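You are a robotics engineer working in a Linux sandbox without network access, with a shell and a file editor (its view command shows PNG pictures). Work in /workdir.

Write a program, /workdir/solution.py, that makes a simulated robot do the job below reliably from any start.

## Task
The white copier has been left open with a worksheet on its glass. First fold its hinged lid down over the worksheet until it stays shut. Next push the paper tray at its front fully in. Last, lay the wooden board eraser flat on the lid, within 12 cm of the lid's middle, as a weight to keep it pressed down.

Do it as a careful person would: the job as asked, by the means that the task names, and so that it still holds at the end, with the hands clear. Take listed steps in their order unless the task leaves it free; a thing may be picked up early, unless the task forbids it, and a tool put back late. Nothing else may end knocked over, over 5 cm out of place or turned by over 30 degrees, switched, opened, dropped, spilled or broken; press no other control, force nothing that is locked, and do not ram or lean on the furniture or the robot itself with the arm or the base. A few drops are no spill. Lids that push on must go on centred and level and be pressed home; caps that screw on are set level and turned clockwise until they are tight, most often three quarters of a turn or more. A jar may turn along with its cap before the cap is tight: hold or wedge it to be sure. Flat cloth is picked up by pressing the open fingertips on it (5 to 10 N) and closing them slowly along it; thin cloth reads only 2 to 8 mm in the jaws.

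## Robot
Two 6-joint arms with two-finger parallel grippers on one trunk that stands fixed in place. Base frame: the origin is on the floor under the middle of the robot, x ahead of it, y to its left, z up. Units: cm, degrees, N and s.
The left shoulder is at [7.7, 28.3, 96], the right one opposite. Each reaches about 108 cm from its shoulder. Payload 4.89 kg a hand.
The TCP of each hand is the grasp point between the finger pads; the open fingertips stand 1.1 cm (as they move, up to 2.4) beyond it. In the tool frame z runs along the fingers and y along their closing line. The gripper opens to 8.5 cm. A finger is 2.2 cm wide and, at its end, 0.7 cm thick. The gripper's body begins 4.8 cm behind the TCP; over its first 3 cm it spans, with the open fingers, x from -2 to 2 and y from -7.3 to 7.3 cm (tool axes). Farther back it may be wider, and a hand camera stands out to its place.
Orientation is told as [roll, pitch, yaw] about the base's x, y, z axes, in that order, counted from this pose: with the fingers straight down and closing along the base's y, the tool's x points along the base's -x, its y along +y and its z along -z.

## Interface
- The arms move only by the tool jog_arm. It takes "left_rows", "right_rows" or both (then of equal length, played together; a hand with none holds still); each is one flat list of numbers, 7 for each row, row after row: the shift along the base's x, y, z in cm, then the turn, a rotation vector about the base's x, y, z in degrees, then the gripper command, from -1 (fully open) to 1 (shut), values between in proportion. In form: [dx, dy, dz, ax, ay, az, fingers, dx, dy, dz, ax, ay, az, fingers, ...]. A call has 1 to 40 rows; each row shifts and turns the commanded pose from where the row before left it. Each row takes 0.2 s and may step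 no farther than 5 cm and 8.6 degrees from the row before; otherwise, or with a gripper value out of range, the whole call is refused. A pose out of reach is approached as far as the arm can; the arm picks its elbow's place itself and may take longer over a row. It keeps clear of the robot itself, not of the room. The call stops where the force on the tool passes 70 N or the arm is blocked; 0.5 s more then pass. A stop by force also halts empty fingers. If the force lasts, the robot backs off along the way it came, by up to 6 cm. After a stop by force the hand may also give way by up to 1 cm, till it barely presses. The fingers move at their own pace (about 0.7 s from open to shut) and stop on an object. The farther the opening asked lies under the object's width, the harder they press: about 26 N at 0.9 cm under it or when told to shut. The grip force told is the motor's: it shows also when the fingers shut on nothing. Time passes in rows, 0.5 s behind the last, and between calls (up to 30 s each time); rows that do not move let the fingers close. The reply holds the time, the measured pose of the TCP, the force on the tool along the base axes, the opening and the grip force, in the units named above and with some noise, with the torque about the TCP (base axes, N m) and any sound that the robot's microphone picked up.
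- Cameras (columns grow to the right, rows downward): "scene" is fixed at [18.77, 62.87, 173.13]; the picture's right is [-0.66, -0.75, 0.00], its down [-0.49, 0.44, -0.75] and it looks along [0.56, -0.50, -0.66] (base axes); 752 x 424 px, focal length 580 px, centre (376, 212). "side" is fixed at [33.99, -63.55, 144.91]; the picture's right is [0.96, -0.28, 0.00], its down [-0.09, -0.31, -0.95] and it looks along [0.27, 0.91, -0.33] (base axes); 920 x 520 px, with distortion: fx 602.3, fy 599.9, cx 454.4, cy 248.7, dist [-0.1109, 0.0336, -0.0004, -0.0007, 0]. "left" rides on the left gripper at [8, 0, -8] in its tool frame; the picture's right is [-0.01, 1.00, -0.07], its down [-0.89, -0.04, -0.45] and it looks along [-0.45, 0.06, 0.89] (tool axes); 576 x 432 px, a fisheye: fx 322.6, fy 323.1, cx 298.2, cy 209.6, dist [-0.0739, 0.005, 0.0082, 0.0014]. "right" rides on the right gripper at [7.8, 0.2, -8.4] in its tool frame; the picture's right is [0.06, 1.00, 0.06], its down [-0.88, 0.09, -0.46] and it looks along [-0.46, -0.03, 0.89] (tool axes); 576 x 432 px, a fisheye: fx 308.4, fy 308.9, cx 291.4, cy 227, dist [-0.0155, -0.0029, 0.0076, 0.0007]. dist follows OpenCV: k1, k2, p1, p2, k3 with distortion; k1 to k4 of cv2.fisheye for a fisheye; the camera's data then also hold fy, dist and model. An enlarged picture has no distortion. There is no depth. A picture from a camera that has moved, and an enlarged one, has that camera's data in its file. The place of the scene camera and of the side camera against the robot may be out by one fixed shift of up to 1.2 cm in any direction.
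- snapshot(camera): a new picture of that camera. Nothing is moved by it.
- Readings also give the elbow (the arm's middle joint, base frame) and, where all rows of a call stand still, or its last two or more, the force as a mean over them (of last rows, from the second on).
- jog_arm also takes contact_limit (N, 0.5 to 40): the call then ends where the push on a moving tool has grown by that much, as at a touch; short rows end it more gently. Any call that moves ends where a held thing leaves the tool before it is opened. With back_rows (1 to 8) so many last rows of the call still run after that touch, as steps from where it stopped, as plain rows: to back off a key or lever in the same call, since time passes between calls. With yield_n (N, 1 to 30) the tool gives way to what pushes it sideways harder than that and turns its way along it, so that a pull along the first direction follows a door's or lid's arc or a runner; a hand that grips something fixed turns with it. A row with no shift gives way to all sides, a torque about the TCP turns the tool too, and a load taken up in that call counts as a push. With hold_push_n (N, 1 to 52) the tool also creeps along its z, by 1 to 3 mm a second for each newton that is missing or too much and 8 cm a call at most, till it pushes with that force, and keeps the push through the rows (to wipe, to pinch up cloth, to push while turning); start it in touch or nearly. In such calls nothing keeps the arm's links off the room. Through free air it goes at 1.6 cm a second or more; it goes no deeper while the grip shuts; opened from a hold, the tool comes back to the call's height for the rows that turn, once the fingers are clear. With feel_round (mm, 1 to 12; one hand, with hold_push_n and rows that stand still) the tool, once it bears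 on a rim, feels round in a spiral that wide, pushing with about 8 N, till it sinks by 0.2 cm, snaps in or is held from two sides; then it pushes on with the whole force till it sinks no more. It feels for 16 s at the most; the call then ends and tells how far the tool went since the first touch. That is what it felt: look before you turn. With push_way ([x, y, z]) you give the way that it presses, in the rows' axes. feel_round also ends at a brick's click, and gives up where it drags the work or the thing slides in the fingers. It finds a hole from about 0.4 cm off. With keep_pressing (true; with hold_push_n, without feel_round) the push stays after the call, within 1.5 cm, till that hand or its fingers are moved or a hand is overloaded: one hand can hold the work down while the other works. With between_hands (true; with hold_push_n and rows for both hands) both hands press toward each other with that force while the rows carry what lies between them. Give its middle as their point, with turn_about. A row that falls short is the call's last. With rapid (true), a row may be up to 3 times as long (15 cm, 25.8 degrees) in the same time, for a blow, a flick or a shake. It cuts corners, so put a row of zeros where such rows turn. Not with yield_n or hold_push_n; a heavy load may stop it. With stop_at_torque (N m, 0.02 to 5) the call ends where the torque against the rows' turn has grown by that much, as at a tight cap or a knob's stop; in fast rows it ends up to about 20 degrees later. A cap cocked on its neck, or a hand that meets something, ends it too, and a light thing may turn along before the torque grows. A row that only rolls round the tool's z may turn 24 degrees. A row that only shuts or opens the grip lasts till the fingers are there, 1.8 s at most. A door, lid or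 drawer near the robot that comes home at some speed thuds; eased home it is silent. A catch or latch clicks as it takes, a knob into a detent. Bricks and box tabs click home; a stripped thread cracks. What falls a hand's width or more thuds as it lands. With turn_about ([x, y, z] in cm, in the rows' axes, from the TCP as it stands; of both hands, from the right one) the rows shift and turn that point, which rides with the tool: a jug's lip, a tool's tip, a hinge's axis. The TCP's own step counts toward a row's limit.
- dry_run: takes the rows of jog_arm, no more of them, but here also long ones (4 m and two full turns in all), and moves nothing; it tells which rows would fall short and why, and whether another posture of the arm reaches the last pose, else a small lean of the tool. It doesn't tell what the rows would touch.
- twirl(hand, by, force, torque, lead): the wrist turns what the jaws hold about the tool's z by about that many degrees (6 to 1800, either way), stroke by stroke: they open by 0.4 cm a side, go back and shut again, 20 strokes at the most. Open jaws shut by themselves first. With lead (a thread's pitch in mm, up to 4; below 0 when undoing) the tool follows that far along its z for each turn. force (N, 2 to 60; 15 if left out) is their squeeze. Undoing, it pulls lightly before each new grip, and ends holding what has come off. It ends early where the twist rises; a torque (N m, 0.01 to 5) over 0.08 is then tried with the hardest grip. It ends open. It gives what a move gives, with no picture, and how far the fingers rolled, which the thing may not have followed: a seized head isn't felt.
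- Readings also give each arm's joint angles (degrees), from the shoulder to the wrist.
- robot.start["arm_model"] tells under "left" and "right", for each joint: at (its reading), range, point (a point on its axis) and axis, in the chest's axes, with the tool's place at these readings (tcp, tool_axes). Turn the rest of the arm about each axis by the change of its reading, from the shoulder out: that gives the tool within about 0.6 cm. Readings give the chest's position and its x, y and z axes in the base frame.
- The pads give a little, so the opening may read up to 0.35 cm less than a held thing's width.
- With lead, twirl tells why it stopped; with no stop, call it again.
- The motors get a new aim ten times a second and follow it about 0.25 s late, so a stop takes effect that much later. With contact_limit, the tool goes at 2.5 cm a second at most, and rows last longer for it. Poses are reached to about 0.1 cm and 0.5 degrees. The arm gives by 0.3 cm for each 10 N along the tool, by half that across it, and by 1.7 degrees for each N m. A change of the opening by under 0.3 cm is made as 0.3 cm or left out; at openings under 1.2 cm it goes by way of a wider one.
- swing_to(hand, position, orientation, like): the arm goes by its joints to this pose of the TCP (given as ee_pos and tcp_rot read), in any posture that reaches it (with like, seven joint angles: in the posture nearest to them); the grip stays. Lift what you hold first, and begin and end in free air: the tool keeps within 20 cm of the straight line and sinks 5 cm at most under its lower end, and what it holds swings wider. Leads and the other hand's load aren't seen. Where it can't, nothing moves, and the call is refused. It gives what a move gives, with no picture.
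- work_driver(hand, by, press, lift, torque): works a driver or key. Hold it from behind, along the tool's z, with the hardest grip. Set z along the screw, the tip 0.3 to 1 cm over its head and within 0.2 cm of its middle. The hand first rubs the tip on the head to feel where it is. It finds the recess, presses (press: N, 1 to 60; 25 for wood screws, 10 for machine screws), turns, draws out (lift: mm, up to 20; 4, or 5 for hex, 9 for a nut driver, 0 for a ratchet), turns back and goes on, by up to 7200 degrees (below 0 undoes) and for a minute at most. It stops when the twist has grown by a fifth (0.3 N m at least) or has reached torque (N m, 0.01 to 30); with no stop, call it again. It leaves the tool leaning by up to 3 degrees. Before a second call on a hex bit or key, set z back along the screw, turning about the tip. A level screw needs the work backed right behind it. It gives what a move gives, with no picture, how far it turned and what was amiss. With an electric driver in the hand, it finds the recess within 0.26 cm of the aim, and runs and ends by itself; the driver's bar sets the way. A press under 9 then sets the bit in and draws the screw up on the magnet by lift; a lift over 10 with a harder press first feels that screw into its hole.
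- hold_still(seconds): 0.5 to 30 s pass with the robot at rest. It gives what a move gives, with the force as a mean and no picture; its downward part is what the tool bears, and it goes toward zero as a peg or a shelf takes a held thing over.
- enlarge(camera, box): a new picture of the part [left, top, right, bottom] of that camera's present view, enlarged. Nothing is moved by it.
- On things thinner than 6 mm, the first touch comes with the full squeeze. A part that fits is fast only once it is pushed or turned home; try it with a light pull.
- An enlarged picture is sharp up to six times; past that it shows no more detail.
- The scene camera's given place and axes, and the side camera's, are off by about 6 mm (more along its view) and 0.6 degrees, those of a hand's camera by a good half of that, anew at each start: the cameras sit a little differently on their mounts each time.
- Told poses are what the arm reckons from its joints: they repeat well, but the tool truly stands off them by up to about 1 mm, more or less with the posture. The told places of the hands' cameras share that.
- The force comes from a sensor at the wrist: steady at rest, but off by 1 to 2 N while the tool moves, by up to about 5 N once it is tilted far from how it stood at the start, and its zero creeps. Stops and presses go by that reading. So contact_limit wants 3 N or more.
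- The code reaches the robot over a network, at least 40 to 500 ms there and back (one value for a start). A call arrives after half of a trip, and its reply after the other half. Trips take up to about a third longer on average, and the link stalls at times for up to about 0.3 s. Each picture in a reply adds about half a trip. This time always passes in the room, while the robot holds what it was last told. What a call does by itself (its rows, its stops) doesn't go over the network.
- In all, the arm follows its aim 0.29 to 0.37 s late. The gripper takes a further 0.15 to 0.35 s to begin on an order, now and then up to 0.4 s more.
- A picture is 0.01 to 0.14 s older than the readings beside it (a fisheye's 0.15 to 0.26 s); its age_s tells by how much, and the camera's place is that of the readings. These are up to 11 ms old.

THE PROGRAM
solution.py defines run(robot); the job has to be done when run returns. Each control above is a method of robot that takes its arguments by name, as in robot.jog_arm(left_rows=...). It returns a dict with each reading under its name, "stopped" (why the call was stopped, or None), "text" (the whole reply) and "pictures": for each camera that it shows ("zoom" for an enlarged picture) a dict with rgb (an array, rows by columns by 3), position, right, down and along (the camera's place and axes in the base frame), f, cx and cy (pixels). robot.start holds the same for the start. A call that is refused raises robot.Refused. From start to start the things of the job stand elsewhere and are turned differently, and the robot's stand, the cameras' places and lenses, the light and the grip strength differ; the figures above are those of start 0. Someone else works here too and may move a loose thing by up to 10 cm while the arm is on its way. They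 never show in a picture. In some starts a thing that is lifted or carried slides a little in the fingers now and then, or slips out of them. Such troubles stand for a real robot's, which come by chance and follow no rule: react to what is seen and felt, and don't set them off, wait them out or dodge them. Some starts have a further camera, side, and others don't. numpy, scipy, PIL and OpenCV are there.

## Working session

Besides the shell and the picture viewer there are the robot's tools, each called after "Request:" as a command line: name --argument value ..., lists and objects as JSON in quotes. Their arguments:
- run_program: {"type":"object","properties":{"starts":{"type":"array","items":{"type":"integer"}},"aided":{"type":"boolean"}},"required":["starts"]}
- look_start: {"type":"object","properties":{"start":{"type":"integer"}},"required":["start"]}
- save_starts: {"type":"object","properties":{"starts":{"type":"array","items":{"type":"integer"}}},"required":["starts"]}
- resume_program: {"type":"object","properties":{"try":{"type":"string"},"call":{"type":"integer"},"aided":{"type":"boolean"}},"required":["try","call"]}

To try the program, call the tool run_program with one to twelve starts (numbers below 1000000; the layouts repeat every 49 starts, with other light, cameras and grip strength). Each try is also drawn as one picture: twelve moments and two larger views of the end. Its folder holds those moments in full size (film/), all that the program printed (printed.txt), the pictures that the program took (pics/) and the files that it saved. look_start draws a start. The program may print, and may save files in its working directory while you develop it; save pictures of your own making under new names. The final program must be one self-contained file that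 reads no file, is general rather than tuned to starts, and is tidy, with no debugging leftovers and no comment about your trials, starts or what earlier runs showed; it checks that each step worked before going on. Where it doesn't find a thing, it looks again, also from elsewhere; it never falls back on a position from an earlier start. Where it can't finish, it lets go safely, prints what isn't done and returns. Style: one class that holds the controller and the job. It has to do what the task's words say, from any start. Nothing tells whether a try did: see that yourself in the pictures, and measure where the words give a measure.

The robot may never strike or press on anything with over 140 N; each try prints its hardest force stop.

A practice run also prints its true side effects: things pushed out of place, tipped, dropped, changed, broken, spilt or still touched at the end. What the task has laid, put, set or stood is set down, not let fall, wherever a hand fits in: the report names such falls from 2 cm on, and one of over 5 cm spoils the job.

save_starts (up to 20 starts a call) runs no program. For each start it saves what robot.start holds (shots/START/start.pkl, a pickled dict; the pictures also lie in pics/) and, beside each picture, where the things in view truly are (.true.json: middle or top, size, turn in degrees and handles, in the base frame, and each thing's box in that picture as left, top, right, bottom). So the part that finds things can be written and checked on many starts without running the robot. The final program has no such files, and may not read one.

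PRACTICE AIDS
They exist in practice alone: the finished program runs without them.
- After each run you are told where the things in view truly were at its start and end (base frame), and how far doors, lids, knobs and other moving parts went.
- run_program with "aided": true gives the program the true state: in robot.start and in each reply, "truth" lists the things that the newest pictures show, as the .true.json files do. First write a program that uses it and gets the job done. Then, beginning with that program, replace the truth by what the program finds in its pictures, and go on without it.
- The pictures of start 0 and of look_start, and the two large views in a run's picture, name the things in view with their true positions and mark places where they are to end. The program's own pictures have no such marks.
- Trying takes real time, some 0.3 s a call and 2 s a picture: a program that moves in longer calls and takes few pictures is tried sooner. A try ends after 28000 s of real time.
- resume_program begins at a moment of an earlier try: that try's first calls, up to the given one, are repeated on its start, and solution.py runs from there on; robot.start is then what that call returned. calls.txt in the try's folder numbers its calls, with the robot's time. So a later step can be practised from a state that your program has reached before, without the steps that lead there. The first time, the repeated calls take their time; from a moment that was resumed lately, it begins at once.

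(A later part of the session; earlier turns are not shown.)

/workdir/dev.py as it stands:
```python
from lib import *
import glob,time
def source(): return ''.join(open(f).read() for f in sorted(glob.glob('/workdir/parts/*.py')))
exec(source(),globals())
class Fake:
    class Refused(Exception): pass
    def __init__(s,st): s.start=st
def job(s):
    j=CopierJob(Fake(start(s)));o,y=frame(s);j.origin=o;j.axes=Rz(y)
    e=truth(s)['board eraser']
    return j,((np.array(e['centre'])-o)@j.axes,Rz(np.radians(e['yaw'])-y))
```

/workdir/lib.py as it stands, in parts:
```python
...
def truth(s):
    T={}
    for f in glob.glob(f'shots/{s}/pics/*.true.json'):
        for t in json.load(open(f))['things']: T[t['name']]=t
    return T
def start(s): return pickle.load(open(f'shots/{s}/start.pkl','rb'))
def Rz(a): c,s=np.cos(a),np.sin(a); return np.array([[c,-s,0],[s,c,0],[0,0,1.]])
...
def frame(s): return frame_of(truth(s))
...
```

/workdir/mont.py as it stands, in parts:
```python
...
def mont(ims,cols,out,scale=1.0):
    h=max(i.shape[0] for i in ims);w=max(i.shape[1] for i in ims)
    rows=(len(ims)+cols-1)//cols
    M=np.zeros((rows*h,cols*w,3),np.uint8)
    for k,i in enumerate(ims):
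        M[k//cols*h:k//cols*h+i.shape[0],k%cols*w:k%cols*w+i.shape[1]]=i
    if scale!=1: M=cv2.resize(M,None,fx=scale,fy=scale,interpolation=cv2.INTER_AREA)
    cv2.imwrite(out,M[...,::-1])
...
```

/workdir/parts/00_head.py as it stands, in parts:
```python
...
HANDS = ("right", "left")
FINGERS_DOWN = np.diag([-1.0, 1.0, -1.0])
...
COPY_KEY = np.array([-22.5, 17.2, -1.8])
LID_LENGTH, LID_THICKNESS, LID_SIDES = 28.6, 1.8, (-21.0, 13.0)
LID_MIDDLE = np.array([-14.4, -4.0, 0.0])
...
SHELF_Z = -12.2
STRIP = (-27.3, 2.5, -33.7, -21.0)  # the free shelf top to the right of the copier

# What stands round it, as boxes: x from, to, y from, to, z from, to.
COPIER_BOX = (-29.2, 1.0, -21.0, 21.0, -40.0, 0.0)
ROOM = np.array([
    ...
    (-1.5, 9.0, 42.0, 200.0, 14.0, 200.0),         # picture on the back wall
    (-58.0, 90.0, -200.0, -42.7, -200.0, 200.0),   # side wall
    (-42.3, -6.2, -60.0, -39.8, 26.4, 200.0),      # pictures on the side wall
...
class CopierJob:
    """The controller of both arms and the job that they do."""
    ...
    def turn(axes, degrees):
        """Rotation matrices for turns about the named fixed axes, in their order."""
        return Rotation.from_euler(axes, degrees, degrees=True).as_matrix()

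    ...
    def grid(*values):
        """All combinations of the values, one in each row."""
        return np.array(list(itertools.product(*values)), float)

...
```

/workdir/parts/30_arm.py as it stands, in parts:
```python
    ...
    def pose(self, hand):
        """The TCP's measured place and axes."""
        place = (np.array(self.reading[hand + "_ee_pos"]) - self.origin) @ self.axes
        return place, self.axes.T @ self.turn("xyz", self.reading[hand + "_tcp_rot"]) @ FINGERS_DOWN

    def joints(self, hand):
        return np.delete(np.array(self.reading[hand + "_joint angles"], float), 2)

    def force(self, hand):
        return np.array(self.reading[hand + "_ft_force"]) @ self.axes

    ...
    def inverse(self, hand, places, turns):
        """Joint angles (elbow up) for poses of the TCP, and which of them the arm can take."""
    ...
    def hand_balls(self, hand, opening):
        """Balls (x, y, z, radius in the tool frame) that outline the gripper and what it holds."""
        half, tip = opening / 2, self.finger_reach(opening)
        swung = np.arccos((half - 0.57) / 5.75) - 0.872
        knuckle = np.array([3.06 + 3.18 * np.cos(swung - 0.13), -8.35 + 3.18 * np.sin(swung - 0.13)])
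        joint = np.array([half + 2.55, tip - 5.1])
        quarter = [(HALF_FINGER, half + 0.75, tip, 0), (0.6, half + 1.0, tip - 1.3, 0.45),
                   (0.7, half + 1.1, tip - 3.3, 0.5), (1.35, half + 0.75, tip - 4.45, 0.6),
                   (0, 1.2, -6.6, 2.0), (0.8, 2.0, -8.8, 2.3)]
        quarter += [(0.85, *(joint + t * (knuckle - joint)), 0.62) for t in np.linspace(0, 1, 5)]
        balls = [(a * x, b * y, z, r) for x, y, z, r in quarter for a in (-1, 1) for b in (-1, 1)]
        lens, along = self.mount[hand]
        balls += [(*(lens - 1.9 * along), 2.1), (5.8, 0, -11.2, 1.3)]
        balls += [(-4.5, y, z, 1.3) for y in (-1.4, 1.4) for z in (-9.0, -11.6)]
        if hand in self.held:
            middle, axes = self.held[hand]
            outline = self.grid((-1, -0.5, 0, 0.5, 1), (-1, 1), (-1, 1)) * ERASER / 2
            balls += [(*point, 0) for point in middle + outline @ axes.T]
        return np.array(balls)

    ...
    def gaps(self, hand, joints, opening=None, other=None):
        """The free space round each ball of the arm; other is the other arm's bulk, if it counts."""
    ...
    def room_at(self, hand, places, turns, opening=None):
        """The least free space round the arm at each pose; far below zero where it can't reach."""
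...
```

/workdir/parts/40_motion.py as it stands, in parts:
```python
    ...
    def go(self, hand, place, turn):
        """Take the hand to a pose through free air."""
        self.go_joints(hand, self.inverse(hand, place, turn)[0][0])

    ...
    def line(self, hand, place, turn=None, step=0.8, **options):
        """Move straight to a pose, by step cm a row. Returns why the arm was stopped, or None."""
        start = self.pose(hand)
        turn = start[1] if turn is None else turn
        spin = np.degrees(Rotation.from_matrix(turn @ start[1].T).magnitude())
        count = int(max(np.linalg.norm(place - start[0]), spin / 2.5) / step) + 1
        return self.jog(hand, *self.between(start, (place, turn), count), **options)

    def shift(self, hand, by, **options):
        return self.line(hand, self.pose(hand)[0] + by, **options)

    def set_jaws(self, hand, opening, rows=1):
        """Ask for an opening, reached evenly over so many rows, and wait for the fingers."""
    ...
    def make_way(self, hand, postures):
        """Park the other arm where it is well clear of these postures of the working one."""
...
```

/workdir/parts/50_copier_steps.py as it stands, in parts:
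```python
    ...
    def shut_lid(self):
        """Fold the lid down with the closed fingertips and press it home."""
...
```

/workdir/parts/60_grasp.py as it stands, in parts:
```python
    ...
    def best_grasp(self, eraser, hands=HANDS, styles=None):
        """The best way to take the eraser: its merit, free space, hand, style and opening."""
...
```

Request:
run_program --starts '[5,22]' --aided true

```text
start 5: the program ran to its end; ended at 154 s after 58 calls; force stops 0; side effects: none; picture: runs/007_start5/film.png
truly, at the start (base frame, cm): copier lid middle [92.7, -18.6, 103.2], turned to 55.7 degrees (shut 0.0, open 80.0); copier paper tray middle [72.5, -15.7, 80.6], slid to 9.51 (shut 0.0, open 22.0); board eraser middle [91.6, -43.6, 81.3], turned 2.0 degrees; framed tulip picture middle [79.7, -57.0, 133.3], turned -176.0 degrees
truly, at the end (base frame, cm): copier lid middle [87.2, -19.0, 90.9], turned to -0.0 degrees (shut 0.0, open 80.0); copier paper tray middle [82.0, -15.1, 80.6], slid to 0.0 (shut 0.0, open 22.0); board eraser middle [87.1, -18.8, 93.5], turned -22.0 degrees; sums worksheet middle [85.2, -18.9, 89.4], its own corners [[94.0, -3.6, 89.4], [72.6, -6.5, 89.4], [76.4, -34.1, 89.4], [97.8, -31.2, 89.4]], 100% lying open; copier middle [83.8, -14.9, 84.5], turned -86.0 degrees; stack of copier paper middle [82.6, -15.0, 80.9], turned -86.0 degrees; copier power key middle [87.1, 2.5, 89.8], slid to -0.0 (shut 0.0, open 0.3); copier copy key middle [77.6, 1.9, 89.8], slid to -0.0 (shut 0.0, open 0.3); copier plug middle [106.4, -43.5, 89.6], turned -86.0 degrees; copier cord middle [104.0, -39.8, 81.1]; pencil box middle [92.2, 19.0, 82.5], turned -92.0 degrees; yarn basket middle [88.0, -14.2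, 60.6], turned -86.0 degrees
truly, parts that move: copier lid turns from 0 (shut) to 80 (open) degrees: 55.7 at the start, -0 to 55.7 on the way, -0 at the end; copier paper tray slides from 0 (shut) to 220 (open) mm: 95.1 at the start, -0 to 95.1 on the way, 0 at the end; copier power key slides from 0 (shut) to 3 (open) mm: -0 at the start, -0 to -0 on the way, -0 at the end; copier copy key slides from 0 (shut) to 3 (open) mm: -0 at the start, -0 to -0 on the way, -0 at the end
 [-0.4  0.4  0.1] op 4.97 gap 0.91
  63.8 r 16 [-11.55 -29.08  -6.41] F [-0.4  0.4  1.5] op 4.97 gap 0.34 stopped in row 11 (right hand): the force on the tool changed by as mu
  64.8 r 1 [-11.54 -29.08  -6.42] F [-1.3  0.4  5.7] op 4.97 gap 0.37
  72.9 r 37 [-13.77 -30.27  -6.44] F [0.3 1.8 5.6] op 4.97 gap 0.51
  74.2 r 3 [-13.85 -30.38  -6.18] F [ 0.2 -0.  -0.2] op 4.97 gap 0.51
  75.5 r 3 [-13.84 -30.39  -3.85] F [-0.1  0.4 -0.4] op 4.97 gap 0.52
eraser [-12.09 -29.97 -10.5 ] -10 0
DRAG right [ 90.   -15.    -0.02] [-17.5 -29.  -10.5] -46
  plan 10 0.1s room 0.52
  81.3 r 19 [-16.8  -18.    10.04] F [ 0.2 -0.3 -0.3] op 4.97 gap 7.70
  plan 13 0.1s room 1.56
  86.3 r 20 [-12.22 -30.54  -4.03] F [0.1 0.3 0.3] op 4.97 gap 1.62
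eraser [-12.09 -29.97 -10.5 ] -10 0
  88.0 r 4 [-12.16 -30.51  -5.77] F [-0.4  0.4  0.5] op 4.97 gap 1.61
  91.0 r 17 [-12.15 -30.52  -6.41] F [-0.1  0.3  1.3] op 4.97 gap 1.52 stopped in row 12 (right hand): the force on the tool changed by as mu
  91.9 r 1 [-12.14 -30.52  -6.42] F [-0.5 -0.1  5.7] op 4.97 gap 1.51
  100.2 r 37 [-17.96 -29.35  -6.41] F [1.1 0.6 3.6] op 4.97 gap 1.10
  101.5 r 3 [-17.98 -29.37  -6.16] F [ 0.   0.  -0.5] op 4.97 gap 1.07
  102.8 r 3 [-18.01 -29.38  -3.8 ] F [ 0.3 -0.4 -0.4] op 4.97 gap 1.08
eraser [-15.39 -29.96 -10.5 ] -25 0
PICK right [  0.  -32.    0.    1.8   0.    0. ] 6.3
  105.0 r 4 [-18.01 -29.37  -3.82] F [ 0.2 -0.3 -0.3] op 6.37 gap 1.07
  plan 34 0.2s room 1.07
  111.0 r 25 [-15.69 -17.7   10.75] F [-0.1  0.8  0.2] op 6.37 gap 7.71
  116.8 r 25 [-14.39 -30.41  -4.62] F [0.5 1.8 0.8] op 6.37 gap 1.05
eraser [-15.39 -29.96 -10.5 ] -25 0
  117.8 r 1 [-14.31 -30.39  -4.66] F [0.4 1.7 0.7] op 6.37 gap 1.09
  121.0 r 12 [-14.3  -30.64  -9.07] F [-0.1  1.7  1. ] op 6.37 gap 0.89
  124.0 r 9 [-14.3  -30.59  -9.04] F [-0.1  1.9  1.2] op 4.61 gap 1.00
  125.5 r 4 [-14.31 -30.6   -9.04] F [0.4 2.  0.5] op 4.61 gap 1.00
  128.1 r 9 [-14.29 -30.39  -4.62] F [ 0.4  1.6 -0.8] op 4.61 gap 1.10
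  plan 16 0.1s room 1.10
  143.0 r 31 [-13.34  -4.49   6.54] F [0.6 1.4 0. ] op 4.61 gap 3.39
held [1.73 0.   0.55] [1.76 0.03 0.6 ] 0
  144.3 r 2 [-13.32  -4.5    5.62] F [ 0.2  1.8 -0.2] op 4.61 gap 2.52
  149.2 r 25 [-13.33  -4.5    3.16] F [0.5 2.1 1.5] op 4.61 gap 0.07 stopped in row 21 (right hand): the force on the tool changed by as mu
  152.3 r 9 [-13.33  -4.49   3.15] F [0.2 1.8 0.9] op 6.98 gap 0.07
  154.2 r 6 [-13.36  -4.48   7.62] F [ 0.4  1.5 -0.1] op 6.98 gap 5.59
eraser [-14.4   -4.07   1.7 ] -26 0

start 22: the program ran to its end; ended at 270 s after 117 calls; force stops 0; side effects: copier lid is still touched; picture: runs/007_start22/film.png
truly, at the start (base frame, cm): copier lid middle [72.5, -32.0, 102.9], turned to 47.6 degrees (shut 0.0, open 80.0); copier paper tray middle [55.3, -26.5, 81.7], slid to 8.6 (shut 0.0, open 22.0); board eraser middle [68.1, -55.1, 82.4], turned -12.0 degrees; framed tulip picture middle [55.9, -68.3, 134.4], turned 176.0 degrees
truly, at the end (base frame, cm): copier lid middle [68.6, -31.7, 92.1], turned to 0.4 degrees (shut 0.0, open 80.0); copier paper tray middle [64.0, -27.1, 81.7], slid to 0.0 (shut 0.0, open 22.0); board eraser middle [63.1, -54.2, 82.4], turned -4.0 degrees; copier cord middle [82.4, -54.6, 82.2]; copier plug middle [84.2, -58.6, 90.7], turned -94.0 degrees; sums worksheet middle [66.7, -31.3, 90.6], its own corners [[77.5, -17.4, 90.5], [56.0, -17.3, 90.5], [55.9, -45.2, 90.5], [77.5, -45.3, 90.6]], 100% lying open; copier middle [65.8, -27.2, 85.6], turned -94.0 degrees; stack of copier paper middle [64.6, -27.1, 82.0], turned -94.0 degrees; book bag middle [55.6, -63.5, 64.8], turned 176.0 degrees; yarn cake middle [63.4, -39.1, 53.5]; yarn cake middle [74.9,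 -39.9, 53.5]; yarn basket middle [70.0, -27.0, 61.8], turned -94.0 degrees; yarn cake middle [64.3, -26.6, 53.5]
truly, parts that move: copier lid turns from 0 (shut) to 80 (open) degrees: 47.6 at the start, -0 to 47.6 on the way, 0.4 at the end; copier paper tray slides from 0 (shut) to 220 (open) mm: 86 at the start, -0 to 86 on the way, 0 at the end; copier power key slides from 0 (shut) to 3 (open) mm: -0 at the start, -0 to -0 on the way, -0 at the end; copier copy key slides from 0 (shut) to 3 (open) mm: -0 at the start, -0 to -0 on the way, -0 at the end
 changed by as muc
  200.8 r 3 [-18.6  -27.64  -4.29] F [-0.6  0.7 -1.7] op 6.36 gap 0.23
eraser [-18.15 -27.11 -10.5 ] 0 0
PICK right [  0. -24.   6.   0.   0.   0.] 6.3
  plan 13 0.2s room 0.23
  206.9 r 24 [-21.57 -18.03   9.97] F [-0.7  0.5 -1.6] op 6.36 gap 4.92
  plan 13 0.1s room 0.18
  212.9 r 25 [-18.65 -27.68  -4.35] F [-0.6  0.5 -0.8] op 6.36 gap 0.22
eraser [-18.15 -27.11 -10.5 ] 0 0
  214.1 r 1 [-18.65 -27.7   -4.35] F [-0.5  0.7 -0.6] op 6.36 gap 0.22
  216.7 r 12 [-18.68 -27.55  -7.33] F [-1.3 -2.  -2.3] op 6.36 gap 0.23 stopped in row 10 (right hand): the force on the tool changed by as mu
  218.3 r 4 [-18.66 -27.55  -4.26] F [-1.4 -1.2 -2.3] op 6.36 gap 0.27
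eraser [-18.15 -27.11 -10.5 ] 0 0
PICK right [  0. -24.   6.   0.   0.   0.] 6.3
  plan 12 0.1s room 0.27
  224.4 r 24 [-21.6  -18.01  10.04] F [-0.6 -0.  -2.1] op 6.36 gap 4.95
  plan 13 0.1s room 0.18
  230.4 r 25 [-18.61 -27.69  -4.33] F [-1.1 -0.1 -0.8] op 6.36 gap 0.14
eraser [-18.15 -27.11 -10.5 ] 0 0
  231.5 r 1 [-18.71 -27.7   -4.34] F [-0.6  0.2 -0.9] op 6.36 gap 0.15
  233.5 r 12 [-18.65 -27.56  -6.04] F [-0.5  0.3 -1.1] op 6.36 gap 0.19 stopped in row 7 (right hand): the force on the tool changed by as muc
  234.8 r 3 [-18.59 -27.66  -4.3 ] F [-0.7  0.2 -1.7] op 6.36 gap 0.31
eraser [-18.15 -27.11 -10.5 ] 0 0
PICK right [  0. -24.   6.   0.   0.   0.] 6.3
  plan 13 0.1s room 0.31
  240.9 r 24 [-21.63 -17.98  10.02] F [-0.6  0.2 -1.9] op 6.36 gap 4.98
  plan 13 0.1s room 0.18
  246.9 r 25 [-18.57 -27.7   -4.39] F [-0.9  0.2 -0.9] op 6.36 gap 0.27
eraser [-18.15 -27.11 -10.5 ] 0 0
  248.0 r 1 [-18.64 -27.76  -4.3 ] F [-0.9  0.4 -1.3] op 6.36 gap 0.00
  250.7 r 12 [-18.67 -27.5   -7.5 ] F [-1.1 -1.1 -1.5] op 6.36 gap 0.13 stopped in row 10 (right hand): the force on the tool changed by as mu
  252.3 r 4 [-18.64 -27.62  -4.2 ] F [-0.5  0.5 -1.9] op 6.36 gap 0.36
eraser [-18.15 -27.11 -10.5 ] 0 0
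PICK right [  0. -24.   6.   0.   0.   0.] 6.3
  plan 12 0.1s room 0.36
  258.4 r 24 [-21.62 -17.99  10.05] F [-1.1  0.2 -1.8] op 6.36 gap 5.04
  plan 13 0.1s room 0.18
  264.3 r 25 [-18.66 -27.75  -4.32] F [-0.4  0.8 -0.8] op 6.36 gap 0.03
eraser [-18.15 -27.11 -10.5 ] 0 0
  265.5 r 1 [-18.59 -27.69  -4.44] F [-0.7  0.4 -0.6] op 6.36 gap 0.15
  268.2 r 11 [-18.59 -27.53  -7.63] F [-0.7 -0.6 -1.2] op 6.36 gap 0.11 stopped in row 11 (right hand): the force on the tool changed by as mu
  270.0 r 5 [-18.73 -27.63  -4.41] F [-1.3 -2.4 -3.4] op 6.36 gap 0.42
eraser [-18.15 -27.11 -10.5 ] 0 0
```

```bash
cd /workdir && grep -n -A14 DRAG runs/007_start22/printed.txt | cut -c1-130 | head -80; grep -A8 DRAG runs/007_start5/printed.txt | head -12 | cut -c1-130
```

```text
20:DRAG right [90.   -5.    0.57] [-21.  -29.  -10.5] 40
21-  plan 34 0.2s room 0.97
22-  57.9 l 31 [-65.32  28.03  16.51] F [0.  0.  0.3] op 0.0 gap 8.22
23-  60.0 r 4 [-38.98  -2.97  16.59] F [ 0.1  0.  -0.5] op 5.09 gap 8.22
24-  plan 25 0.2s room 1.78
25-  67.1 r 30 [-13.12 -28.    -4.13] F [0.5 0.3 0.2] op 5.04 gap 1.71
26-eraser [-13.1  -27.64 -10.5 ] -8 0
27-  68.8 r 4 [-13.12 -27.97  -5.91] F [0.3 0.  0.2] op 5.04 gap 1.80
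28-  71.6 r 16 [-13.13 -27.99  -6.52] F [ 0.  -0.3  1.5] op 5.09 gap 1.33 stopped in row 11 (right hand): the force on the tool ch
29-  72.6 r 1 [-13.13 -27.99  -6.53] F [-0.3 -0.3  4.5] op 5.09 gap 1.33
30-  78.4 r 25 [-17.   -28.52  -6.57] F [ 2.7 -0.3  3.8] op 5.09 gap 1.57
31-  84.0 r 24 [-20.85 -29.15  -6.57] F [3.  0.1 3.4] op 5.09 gap 1.39
32-  85.4 r 3 [-20.98 -29.16  -6.23] F [ 0.1  0.1 -0.8] op 5.09 gap 1.46
33-  86.8 r 3 [-20.99 -29.17  -3.96] F [-0.1  0.1 -0.8] op 5.09 gap 1.45
34-eraser [-16.74 -27.21 -10.5 ] -2 0
35:DRAG right [90.   -5.    0.57] [-21.  -29.  -10.5] 46
36-  plan 24 0.1s room 1.45
37-  97.1 r 38 [-16.73 -27.47  -4.02] F [ 0.3  0.1 -0.3] op 5.04 gap 2.49
38-eraser [-16.74 -27.21 -10.5 ] -2 0
39-  98.8 r 4 [-16.8  -27.61  -5.9 ] F [0.4 0.1 0. ] op 5.04 gap 1.66
40-  101.6 r 16 [-16.76 -27.61  -6.55] F [0.3 0.4 0.9] op 5.09 gap 1.15 stopped in row 11 (right hand): the force on the tool chan
41-  102.5 r 1 [-16.75 -27.61  -6.56] F [-0.8  0.   7. ] op 5.09 gap 1.15
42-  108.3 r 25 [-18.62 -28.46  -6.57] F [2.6 1.8 6.8] op 5.09 gap 1.67
43-  113.9 r 24 [-20.6  -29.31  -6.56] F [3.3 0.4 3.8] op 5.09 gap 1.18
44-  115.3 r 3 [-20.78 -29.31  -6.32] F [ 0.4  0.  -0.5] op 5.09 gap 1.26
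45-  116.7 r 3 [-20.79 -29.3   -3.98] F [ 0.3  0.4 -0.5] op 5.09 gap 1.26
46-eraser [-17.65 -27.17 -10.5 ] -1 0
47:DRAG right [90.   -5.    0.57] [-21.  -29.  -10.5] 47
48-  plan 24 0.1s room 1.26
49-  127.2 r 39 [-17.65 -27.55  -4.07] F [0.2 0.5 0.5] op 5.04 gap 2.50
50-eraser [-17.65 -27.17 -10.5 ] -1 0
51-  128.9 r 4 [-17.58 -27.5   -5.93] F [-0.3 -0.2  0. ] op 5.04 gap 1.65
52-  131.7 r 16 [-17.57 -27.49  -6.54] F [0.4 0.1 0.8] op 5.09 gap 1.11 stopped in row 11 (right hand): the force on the tool chan
53-  132.7 r 1 [-17.56 -27.49  -6.55] F [-0.9 -0.1  6.8] op 5.09 gap 1.04
54-  138.5 r 25 [-19.22 -28.34  -6.55] F [1.3 2.4 5.8] op 5.09 gap 1.55
55-  144.1 r 24 [-20.78 -29.26  -6.56] F [2.5 0.3 3.1] op 5.09 gap 1.22
56-  145.4 r 3 [-20.86 -29.28  -6.34] F [ 0.2  0.4 -0.4] op 5.09 gap 1.25
57-  146.8 r 3 [-20.87 -29.28  -4.02] F [ 0.3 -0.2 -0.8] op 5.09 gap 1.28
58-eraser [-18.15 -27.11 -10.5 ] 0 0
59-PICK right [  0. -24.   6.   0.   0.   0.] 6.3
60-  148.9 r 4 [-20.87 -29.28  -4.01] F [ 0.3  0.3 -0.8] op 6.36 gap 1.28
61-  plan 31 0.2s room 0.18
DRAG right [ 90.   -15.     0.57] [-14.  -30.6 -10.5] -38
  47.1 r 4 [-42.77   0.06 -10.43] F [1.7 3.1 0.4] op 4.97 gap 4.26
  plan 53 0.7s room 2.33
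  53.6 r 25 [-25.92  10.38  14.45] F [ 0.5  1.7 -0.1] op 4.97 gap 8.18
  59.4 r 25 [-11.53 -29.    -3.98] F [-0.2  0.7  0.5] op 4.97 gap 2.43
eraser [-11.53 -29.11 -10.5 ] -2 0
  61.1 r 4 [-11.56 -29.08  -5.78] F [-0.4  0.4  0.1] op 4.97 gap 0.91
  63.8 r 16 [-11.55 -29.08  -6.41] F [-0.4  0.4  1.5] op 4.97 gap 0.34 stopped in row 11 (right hand): the force on the tool chang
  64.8 r 1 [-11.54 -29.08  -6.42] F [-1.3  0.4  5.7] op 4.97 gap 0.37
--
DRAG right [ 90.   -15.    -0.02] [-17.5 -29.  -10.5] -46
  plan 10 0.1s room 0.52
```

View /workdir/runs/007_start22/film.png

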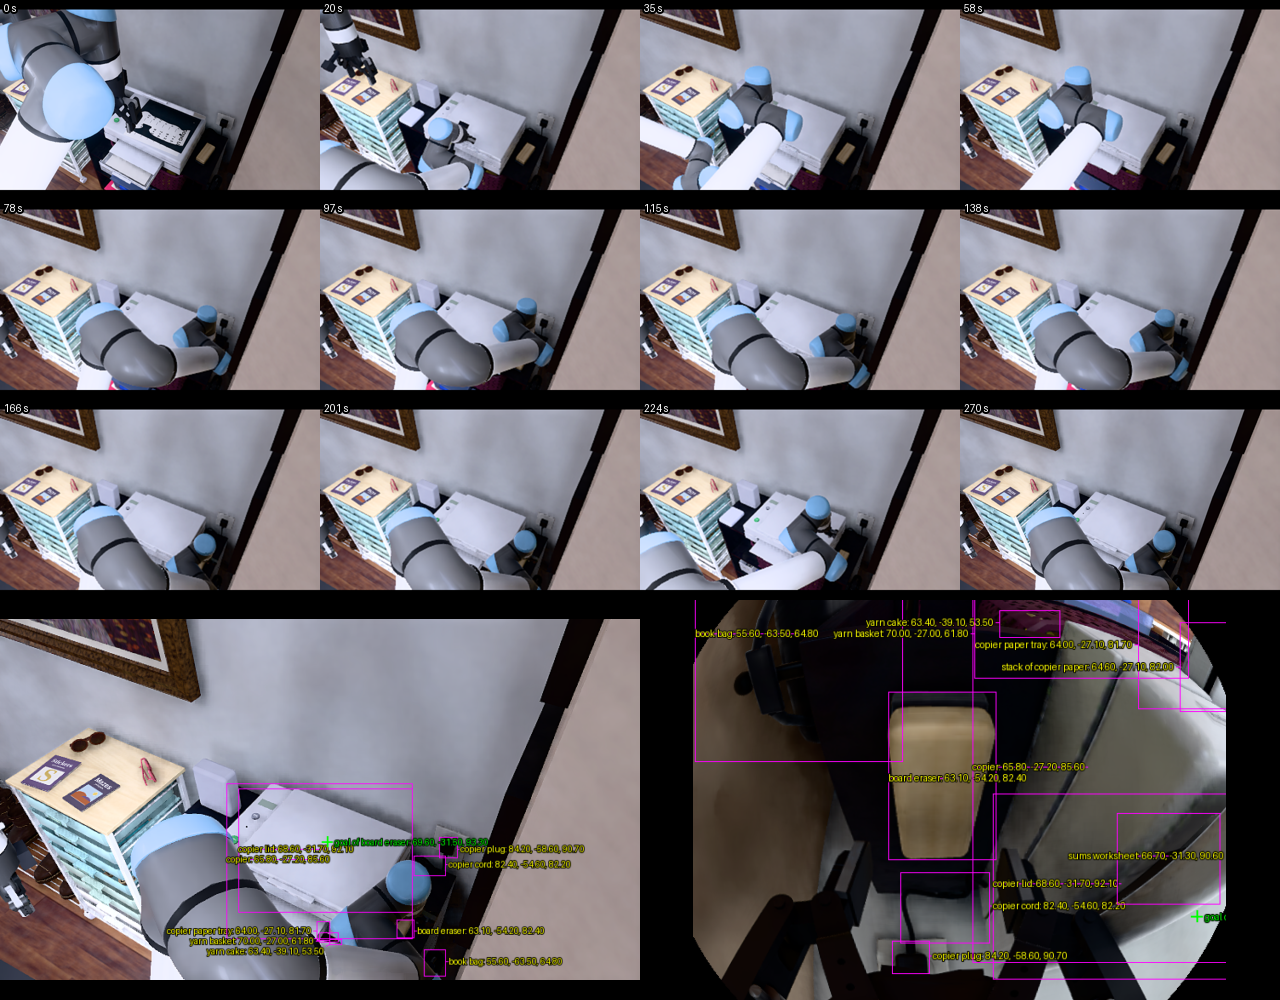

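```bash
cd /workdir && cat > probe_tail.py <<'E'

def probes(j):
    D=FINGERS_DOWN;t=j.turn
    P=[]
    for z in (-0.9,-4,-8.5): P.append(('tip z%.1f'%z,0.0,(-10,-23.8,z+2.3),t('zx',(180,28))@D))
    for z in (-2,-4.4,-7,-9.7): P.append(('open z%.1f'%z,6.3,(-10,-28.6,z),t('zx',(180,0))@D))
    P.append(('open roll',6.3,(-10,-29.8,-9.0),t('zx',(180,-9))@D))
    P.append(('shut',0.0,(-10,-28.0,-9.3),t('zx',(180,0))@D))
    for z in (-4.5,-7,-9.3): P.append(('A z%.1f'%z,0.0,(-10,-28.,z),t('zx',(90,0))@D))
    P.append(('A lean',0.0,(-10,-31.,-9),t('zx',(90,-20))@D))
    P.append(('B',0.0,(-10,-33.5,-9.3),t('zx',(-90,0))@D))
    return P
def run(robot):
    j=CopierJob(robot);t=robot.start['truth'];T={x['name']:x for x in (t['things'] if isinstance(t,dict) else t)}
    j.origin=np.array(T['copier lid']['pivot']);d=j.origin-T['copier paper tray']['handles'][0]
    j.yaw=np.degrees(np.arctan2(d[1],d[0]));j.axes=j.turn('z',j.yaw)
    j.lid_angle=T['copier lid']['now'];j.tray_out=T['copier paper tray']['now'];j.fit_copier=lambda:0
    np.set_printoptions(precision=2,suppress=True)
    names=['up']*5+['elb']+['fore']*10+['w1']*3+['w2']*2+['w3']*4+[n for n in ['tip','pad','pad2','spr','palm','base','c0','c1','c2','c3','c4'] for _ in range(4)]+['cam','brk']+['blk']*4
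    j.shut_lid();h='left';last=None
    for name,op,p,R in probes(j):
        p=np.array(p,float)
        if j.room_at(h,p,R,op)[0]<0.5: print(name,'skip');continue
        try:
            j.set_jaws(h,op)
            if last is not None and np.trace(last@R.T)>2.7: j.line(h,p,R,contact_limit=8)
            else: j.make_way(h,j.inverse(h,p,R)[0]);j.go(h,p,R)
            last=R
            st=j.shift(h,(8 if name=='B' else 5)*Y,step=0.15,contact_limit=3.5)
            g=j.gaps(h,j.joints(h))[0];best={}
            for n,v in zip(names,g): best[n]=min(v,best.get(n,9))
            print(name,bool(st),j.pose(h)[0],j.force(h),' '.join('%s %.2f'%kv for kv in sorted(best.items(),key=lambda kv:kv[1])[:4]))
            j.line(h,p,R)
        except RuntimeError as e: print(name,e)
E
cat > t.py <<'E'
from dev import *
exec(open('probe_tail.py').read())
for s in (0,3,15,27,29):
    j,e=job(s);print(s,e[0],[round(float(j.room_at('left',np.array(p,float),R,op)[0]),1) for n,op,p,R in probes(j)])
print(probes(j)[-1][3][:,0]);T=truth(1);print(T['copier lid'],T['copier'])
E
python t.py
```

```text
0 [-18.69 -29.09 -10.5 ] [-99.0, -99.0, -99.0, -99.0, -99.0, -99.0, -99.0, -1.4, -99.0, -99.0, -99.0, -99.0, 0.5, -99.0]
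3 [-20.22 -28.88 -10.5 ] [-99.0, -99.0, -99.0, -99.0, -99.0, -1.5, -1.5, -1.5, -1.5, 3.3, 1.9, 1.2, 0.5, -99.0]
15 [-21.68 -28.12 -10.5 ] [-99.0, -99.0, -99.0, -99.0, -99.0, -99.0, -99.0, -99.0, -99.0, -99.0, -99.0, -99.0, -99.0, -99.0]
27 [-20.07 -28.9  -10.5 ] [-99.0, -99.0, -99.0, -99.0, -99.0, -99.0, -99.0, -99.0, -99.0, -99.0, -99.0, -99.0, -99.0, -99.0]
29 [-17.87 -28.89 -10.5 ] [-99.0, -99.0, -99.0, -99.0, -99.0, -99.0, -99.0, -99.0, -99.0, -99.0, -99.0, -99.0, -99.0, -99.0]
[-0.  1.  0.]Traceback (most recent call last):
  File "/workdir/t.py", line 5, in <module>
    print(probes(j)[-1][3][:,0]);T=truth(1);print(T['copier lid'],T['copier'])
                                                                  ~^^^^^^^^^^
KeyError: 'copier'
```

```bash
cd /workdir && sed -i "s/t('zx',(180,/t('zx',(FLIP,/g; s/(-10,-/(PX,-/g" probe_tail.py && cat > t.py <<'E'
from dev import *
exec(open('probe_tail.py').read())
for s in range(36):
  j,e=job(s)
  for h in HANDS:
   for FLIP in (0,180):
    for PX in (round(e[0][0]+8.5),round(e[0][0]-8.5)):
     if not -27<PX<-6: continue
     r=[round(float(j.room_at(h,np.array(p,float),R,op)[0]),1) for n,op,p,R in probes(j)]
     if sum(x>.5 for x in r)>7: print(s,h,FLIP,PX,r)
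print(truth(1)['copier lid'])
E
python t.py
```

```text
1 right 0 -12 [-4.6, -4.6, -4.6, 0.6, 0.9, 0.9, 0.8, 0.8, 0.8, 1.4, 1.4, 1.2, 0.5, -3.1]
1 right 180 -12 [-4.6, -4.6, -4.6, 0.6, 0.9, 0.6, 0.6, 0.6, 0.6, 1.4, 1.4, 1.2, 0.5, -3.1]
2 right 0 -13 [-4.0, -4.0, -4.0, 1.0, 1.1, 0.9, 0.8, 0.8, 0.8, 2.1, 1.9, 1.2, 0.5, -2.4]
2 right 180 -13 [-4.0, -4.0, -4.0, 1.0, 1.1, 0.9, 0.8, 0.8, 0.8, 2.1, 1.9, 1.2, 0.5, -2.4]
3 left 0 -12 [-99.0, -99.0, -99.0, 1.7, 1.1, 0.9, 0.8, 0.8, 0.8, 3.7, 1.9, 1.2, 0.5, -99.0]
6 left 0 -20 [-99.0, -99.0, 0.7, 1.7, 1.1, 0.9, 0.8, 0.8, 0.8, 3.8, 1.9, 1.2, 0.5, 0.8]
6 left 180 -20 [-99.0, -99.0, 0.7, 1.7, 1.1, 0.9, 0.8, 0.8, 0.8, 3.8, 1.9, 1.2, 0.5, 0.8]
7 right 0 -23 [-3.7, -3.7, -3.7, 1.0, 1.1, 0.9, 0.8, 0.8, 0.8, 2.1, 1.9, 1.2, 0.5, -2.2]
7 right 180 -23 [-3.7, -3.7, -3.7, 1.0, 1.1, 0.9, 0.8, 0.8, 0.8, 2.1, 1.9, 1.2, 0.5, -2.2]
11 right 0 -12 [-3.7, -3.7, -3.7, 1.1, 1.1, 0.9, 0.8, 0.8, 0.8, 2.3, 1.9, 1.2, 0.5, -2.1]
11 right 180 -12 [-3.7, -3.7, -3.7, 1.1, 1.0, 0.7, 0.7, 0.7, 0.7, 2.3, 1.9, 1.2, 0.5, -2.1]
14 right 0 -22 [-3.7, -1.5, -1.5, 1.7, 1.1, 0.9, 0.8, 0.8, 0.8, 3.8, 1.9, 1.2, 0.5, 0.2]
14 right 180 -22 [-3.7, -1.5, -1.5, 1.7, 1.1, 0.9, 0.8, 0.8, 0.8, 3.8, 1.9, 1.2, 0.5, 0.2]
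19 right 0 -10 [-4.4, -4.4, -4.4, 0.8, 1.1, 0.9, 0.8, 0.8, 0.8, 1.7, 1.7, 1.2, 0.5, -2.8]
22 right 0 -22 [-4.5, -4.5, -4.5, 0.5, 0.6, 0.6, 0.6, 0.8, 0.8, 1.0, 1.0, 1.0, 0.5, -3.0]
22 right 180 -22 [-4.5, -4.5, -4.5, 0.5, 0.6, 0.6, 0.6, 0.8, 0.8, 1.0, 1.0, 1.0, 0.5, -3.0]
25 right 0 -21 [-4.5, -4.5, -4.5, 0.6, 0.8, 0.8, 0.8, 0.8, 0.8, 1.3, 1.3, 1.2, 0.5, -3.0]
25 right 180 -21 [-4.5, -4.5, -4.5, 0.6, 0.8, 0.8, 0.8, 0.8, 0.8, 1.3, 1.3, 1.2, 0.5, -3.0]
26 right 0 -8 [-4.4, -4.4, -4.4, 0.8, 1.1, 0.9, 0.8, 0.8, 0.8, 1.3, 1.3, 1.2, 0.5, -2.8]
26 right 0 -25 [-3.5, -2.3, -2.3, 1.7, 1.1, 0.9, 0.8, 0.8, 0.8, 3.6, 1.9, 1.2, 0.5, -0.7]
26 right 180 -25 [-3.5, -2.3, -2.3, 1.7, 1.1, 0.9, 0.8, 0.8, 0.8, 3.6, 1.9, 1.2, 0.5, -0.7]
28 left 0 -22 [-99.0, -99.0, -99.0, -99.0, 1.1, 0.9, 0.8, 0.8, 0.8, 3.7, 1.9, 1.2, 0.5, -99.0]
28 left 180 -22 [-99.0, -99.0, -99.0, -99.0, 1.1, 0.9, 0.8, 0.8, 0.8, 3.7, 1.9, 1.2, 0.5, -99.0]
29 right 0 -26 [-99.0, -99.0, -4.5, 0.8, 1.1, 0.9, 0.8, 0.8, 0.8, 1.7, 1.7, 1.2, 0.5, -3.0]
29 right 180 -26 [-99.0, -99.0, -4.5, 0.8, 1.1, 0.9, 0.8, 0.8, 0.8, 1.7, 1.7, 1.2, 0.5, -3.0]
31 right 0 -11 [-4.6, -4.6, -4.6, 0.7, 0.9, 0.9, 0.8, 0.8, 0.8, 1.4, 1.4, 1.2, 0.5, -3.1]
34 right 0 -25 [-3.6, -3.6, -3.6, 1.1, 1.1, 0.9, 0.8, 0.8, 0.8, 2.2, 1.9, 1.2, 0.5, -2.1]
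34 right 180 -25 [-3.6, -3.6, -3.6, 1.1, 1.1, 0.9, 0.8, 0.8, 0.8, 2.2, 1.9, 1.2, 0.5, -2.1]
35 left 0 -24 [-99.0, -99.0, -99.0, 1.7, 1.1, 0.9, 0.8, 0.8, 0.8, 3.6, 1.9, 1.2, 0.5, -99.0]
35 left 180 -24 [-99.0, -99.0, -99.0, 1.7, 1.1, 0.9, 0.8, 0.8, 0.8, 3.6, 1.9, 1.2, 0.5, -99.0]
{'name': 'copier lid', 'centre': [82.4, -30.0, 102.6], 'handles': [[73.4, -30.7, 114.5]], 'moves': 'turns', 'axis': [-0.11, 0.99, 0.0], 'pivot': [91.4, -24.8, 91.7], 'now': 52.5, 'shut_open': [0.0, 80.0], 'box': [133, 371, 262, 450]}
```

```bash
cd /workdir && python - <<'E'
s=open('probe_tail.py').read()
s=s.replace("    for z in (-0.9,-4,-8.5): P.append(('tip z%.1f'%z,0.0,(PX,-23.8,z+2.3),t('zx',(FLIP,28))@D))\n","    P.append(('tip',0.0,(PX,-23.8,1.4),t('zx',(90,8))@D))\n    P.append(('tip2',0.0,(PX,-24.8,-2.5),t('zx',(90,0))@D))\n")
s=s.replace("    P.append(('B',0.0,(PX,-33.5,-9.3),t('zx',(-90,0))@D))\n","    P.append(('B',0.0,(PX,-34.5,-6),t('zx',(-90,-22))@D))\n    P.append(('wall',0.0,(-25,-39,8),t('zx',(0,-50))@D))\n")
s=s.replace("j.shut_lid();h='left'","j.shut_lid();h='left' if j.yaw>20 else 'right'").replace("(8 if name=='B' else 5)*Y","(-4 if name=='wall' else 5)*Y")
s=s.replace("if j.room_at(h,p,R,op)[0]<0.5","if j.room_at(h,p,R,op)[0]<0.4")
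open('probe_tail.py','w').write("FLIP,PX=0,-12\n"+s)
E
cat parts/*.py probe_tail.py > solution.py; python -c "
from dev import *
exec(open('probe_tail.py').read())
for s,h in ((3,'left'),(11,'right')):
    j,e=job(s);print(frame(s)[1],[round(float(j.room_at(h,np.array(p,float),R,op)[0]),1) for n,op,p,R in probes(j)])"
```

```text
0.7301621483023218 [1.4, 1.9, 1.7, 1.1, 0.9, 0.8, 0.8, 0.8, 3.7, 1.9, 1.2, 0.5, -0.6, 1.4]
-0.10566558209985574 [0.1, 1.9, 1.1, 1.1, 0.9, 0.8, 0.8, 0.8, 2.3, 1.9, 1.2, 0.5, -0.5, 1.4]
```

Request:
run_program --starts '[3,11]' --aided true

```text
start 3: the program ran to its end; ended at 151 s after 54 calls; force stops 0; side effects: none; picture: runs/008_start3/film.png
truly, at the start (base frame, cm): copier lid middle [76.2, 32.2, 104.2], turned to 54.5 degrees (shut 0.0, open 80.0); copier paper tray middle [58.4, 21.8, 81.8], slid to 10.0 (shut 0.0, open 22.0); board eraser middle [84.4, 6.4, 82.5], turned -122.0 degrees
truly, at the end (base frame, cm): copier lid middle [72.1, 28.8, 92.1], turned to -0.0 degrees (shut 0.0, open 80.0); copier paper tray middle [58.2, 22.0, 81.8], slid to 10.0 (shut 0.0, open 22.0); board eraser middle [84.4, 6.4, 82.5], turned -122.0 degrees; copier plug middle [102.6, 21.2, 90.8], turned -48.0 degrees; framed tulip picture middle [89.9, -5.8, 134.5], turned -138.0 degrees; copier cord middle [98.3, 22.8, 82.3]; sums worksheet middle [70.5, 27.7, 90.6], its own corners [[68.0, 45.1, 90.6], [53.0, 29.6, 90.6], [73.1, 10.2, 90.6], [88.1, 25.7, 90.6]], 100% lying open; book bag middle [86.2, -2.8, 64.8], turned -138.0 degrees; copier middle [67.0, 29.8, 85.7], turned -48.0 degrees; stack of copier paper middle [58.6, 22.4, 82.1], turned -48.0 degrees
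truly, parts that move: copier lid turns from 0 (shut) to 80 (open) degrees: 54.5 at the start, -0 to 54.5 on the way, -0 at the end; copier paper tray slides from 0 (shut) to 220 (open) mm: 100 at the start, 100 to 100 on the way, 100 at the end; copier power key slides from 0 (shut) to 3 (open) mm: -0 at the start, -0 to -0 on the way, -0 at the end; copier copy key slides from 0 (shut) to 3 (open) mm: -0 at the start, -0 to -0 on the way, -0 at the end
tip True [-12.01 -22.88   1.37] [ 0.51 -1.53  0.3 ] tip 0.53 pad 0.79 pad2 2.19 spr 3.05
tip2 True [-12.01 -22.91  -2.49] [ 0.43 -1.46  0.5 ] spr 0.03 c0 0.53 pad2 0.77 tip 0.87
open z-2.0 True [-11.96 -26.16  -1.98] [-0.49 -1.44  0.1 ] pad2 0.38 pad 0.53 c0 0.69 spr 0.79
open z-4.4 True [-11.99 -27.92  -4.35] [-0.23 -1.   -0.3 ] c1 0.54 c0 0.64 c2 1.07 c3 2.07
open z-7.0 True [-11.99 -28.2   -7.04] [ 0.58 -1.46  0.6 ] c3 0.51 c2 0.63 c1 0.75 c4 0.86
open z-9.7 True [-11.99 -28.28  -9.74] [-0.18 -1.85  0.4 ] c4 0.45 c3 0.57 c2 0.69 c1 0.81
open roll True [-12.03 -29.45  -8.97] [-0.33 -0.37  0.2 ] c4 0.42 c3 0.73 c2 1.04 c1 1.34
shut True [-12.03 -27.55  -9.3 ] [-0.62 -0.39  0.3 ] c4 0.43 c3 1.18 tip 1.91 c2 1.92
A z-4.5 True [-12.01 -23.04  -4.52] [ 0.49 -1.11  0.6 ] spr 0.15 c0 0.63 c1 0.64 c2 0.65
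A z-7.0 True [-12.07 -23.34  -7.01] [-0.1  -0.71  0.4 ] base 0.08 palm 0.35 spr 0.41 blk 0.70
A z-9.3 True [-11.96 -26.59  -9.24] [-0.3  -0.94  0.8 ] blk -0.15 tip 2.05 base 2.54 w3 2.64
A lean True [-12.06 -30.08  -8.97] [-0.71 -0.04  0.2 ] blk -0.25 w3 1.67 tip 2.03 pad 2.97
B skip
wall True [-24.96 -40.78   8.05] [-1.61  2.25  0.  ] tip -0.46 pad -0.06 pad2 1.36 c0 1.69

start 11: the program ran to its end; ended at 134 s after 53 calls; force stops 0; side effects: none; picture: runs/008_start11/film.png
truly, at the start (base frame, cm): copier lid middle [77.3, -48.0, 101.8], turned to 50.0 degrees (shut 0.0, open 80.0); copier paper tray middle [56.8, -41.6, 80.2], slid to 11.63 (shut 0.0, open 22.0); board eraser middle [64.3, -69.4, 80.9], turned 6.0 degrees
truly, at the end (base frame, cm): copier lid middle [72.8, -47.5, 90.5], turned to -0.0 degrees (shut 0.0, open 80.0); copier paper tray middle [56.8, -41.6, 80.2], slid to 11.63 (shut 0.0, open 22.0); board eraser middle [64.3, -69.4, 80.9], turned 6.0 degrees; copier plug middle [87.6, -75.0, 89.2], turned -96.0 degrees; framed tulip picture middle [59.1, -83.7, 132.9], turned 174.0 degrees; copier cord middle [85.9, -70.9, 80.7]; sums worksheet middle [70.9, -47.1, 89.0], its own corners [[82.2, -33.5, 89.0], [60.6, -32.7, 89.0], [59.7, -60.6, 89.0], [81.3, -61.4, 89.0]], 100% lying open; book bag middle [58.9, -78.9, 63.2], turned 174.0 degrees; copier middle [70.2, -43.0, 84.1], turned -96.0 degrees; stack of copier paper middle [57.4, -41.6, 80.5], turned -96.0 degrees
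truly, parts that move: copier lid turns from 0 (shut) to 80 (open) degrees: 50 at the start, -0 to 50 on the way, -0 at the end; copier paper tray slides from 0 (shut) to 220 (open) mm: 116.3 at the start, 116.3 to 116.3 on the way, 116.3 at the end; copier power key slides from 0 (shut) to 3 (open) mm: -0 at the start, -0 to -0 on the way, -0 at the end; copier copy key slides from 0 (shut) to 3 (open) mm: -0 at the start, -0 to -0 on the way, -0 at the end
tip skip
tip2 True [-11.89 -23.    -2.53] [ 0.11 -0.99 -0.4 ] spr 0.05 c0 0.53 pad2 0.80 tip 0.91
open z-2.0 True [-12.   -26.18  -2.01] [ 0.49 -1.76 -0.4 ] pad2 0.50 pad 0.65 c0 0.67 spr 0.90
open z-4.4 True [-11.96 -28.04  -4.41] [ 0.23 -1.18  0.  ] c1 0.58 c0 0.71 c2 1.05 c3 2.03
open z-7.0 True [-11.99 -28.27  -7.01] [ 0.08 -0.8   0.1 ] c3 0.62 c2 0.75 c4 0.87 c1 0.88
open z-9.7 True [-12.01 -28.34  -9.71] [-0.12 -1.72  0.1 ] c4 0.49 c3 0.61 c2 0.73 c1 0.84
open roll True [-12.   -29.52  -8.95] [ 0.44 -0.36  0.2 ] c4 0.46 c3 0.78 c2 1.09 c1 1.40
shut True [-11.94 -27.62  -9.32] [-0.16 -0.42 -0.1 ] c4 0.51 c3 1.26 tip 1.95 c2 2.01
A z-4.5 True [-11.88 -23.23  -4.57] [ 1.1  -0.89  0.3 ] spr 0.32 c0 0.80 c1 0.80 c2 0.80
A z-7.0 True [-11.83 -23.48  -6.98] [ 0.89 -0.81 -0.3 ] base 0.19 palm 0.51 spr 0.56 blk 0.71
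A z-9.3 True [-11.93 -26.83  -9.28] [ 0.81 -1.93 -0.4 ] blk 0.09 tip 2.03 base 2.79 w3 2.84
A lean True [-11.98 -30.32  -8.93] [-0.15 -0.52  0.1 ] blk 0.02 w3 1.94 tip 2.16 pad 3.11
B skip
wall True [-25.03 -40.86   7.94] [0.31 2.75 0.7 ] tip -0.53 pad -0.14 pad2 1.28 c0 1.61
```

```bash
cd /workdir && python - <<'E'
import re
s=open('parts/00_head.py').read()
s=s.replace("(-21.0, 13.0)","(-21.5, 13.5)").replace("(-29.2, 1.0, -21.0, 21.0, -40.0, 0.0)","(-29.2, 1.0, -21.5, 21.5, -40.0, 0.0)").replace("-200.0, -42.7,","-200.0, -43.2,").replace("-33.7, -21.0)","-33.7, -21.5)")
open('parts/00_head.py','w').write(s)
s=open('parts/30_arm.py').read()
s=s.replace("(1.35, half + 0.75, tip - 4.45, 0.6)","(1.1, half + 0.75, tip - 4.45, 0.6)").replace("(-4.5, y, z, 1.3)","(-4.15, y, z, 1.3)")
open('parts/30_arm.py','w').write(s)
E
cat > g5.py <<'E'
from dev import *
from multiprocessing import Pool
def one(s):
    j,e=job(s)
    st=j.grid((0,180),np.arange(-60,61,12),np.arange(-15,16,3),(-1.8,0,1.8),(0,),(0,))
    xs=(-12,-17,-20.5,-24);ys=np.arange(-26.5,-32,-1.);As=range(-90,90,15)
    M=np.array([[[j.best_grasp((np.array([x,y,-10.5]),Rz(np.radians(a))),styles=st)[1] for a in As]+[9] for x in xs] for y in ys]).reshape(len(ys),-1)
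    im=np.zeros(M.shape+(3,),np.uint8);im[:]=(150,0,0);im[M>0]=(220,120,0);im[M>.5]=(220,220,0);im[M>.9]=(0,200,0);im[M>8]=255;im[M<-50]=40
    im=cv2.resize(im,None,fx=8,fy=12,interpolation=cv2.INTER_NEAREST);im=np.vstack([np.zeros((18,im.shape[1],3),np.uint8),im])
    b=(j.base['right']-j.origin)@j.axes
    cv2.putText(im,'%d e(%.1f %.1f %.0f) %.1f base %.0f %.0f'%(s,*e[0][:2],(np.degrees(np.arctan2(e[1][1,0],e[1][0,0]))+90)%180-90,j.best_grasp(e)[1],b[0],b[1]),(2,13),0,.45,(255,255,255),1)
    return im
with Pool(2) as p: mont(p.map(one,range(36)),3,'v/a.png')
E
time OMP_NUM_THREADS=1 python g5.py
```

```text
real	1m6.480s
user	1m58.324s
sys	0m1.360s
```

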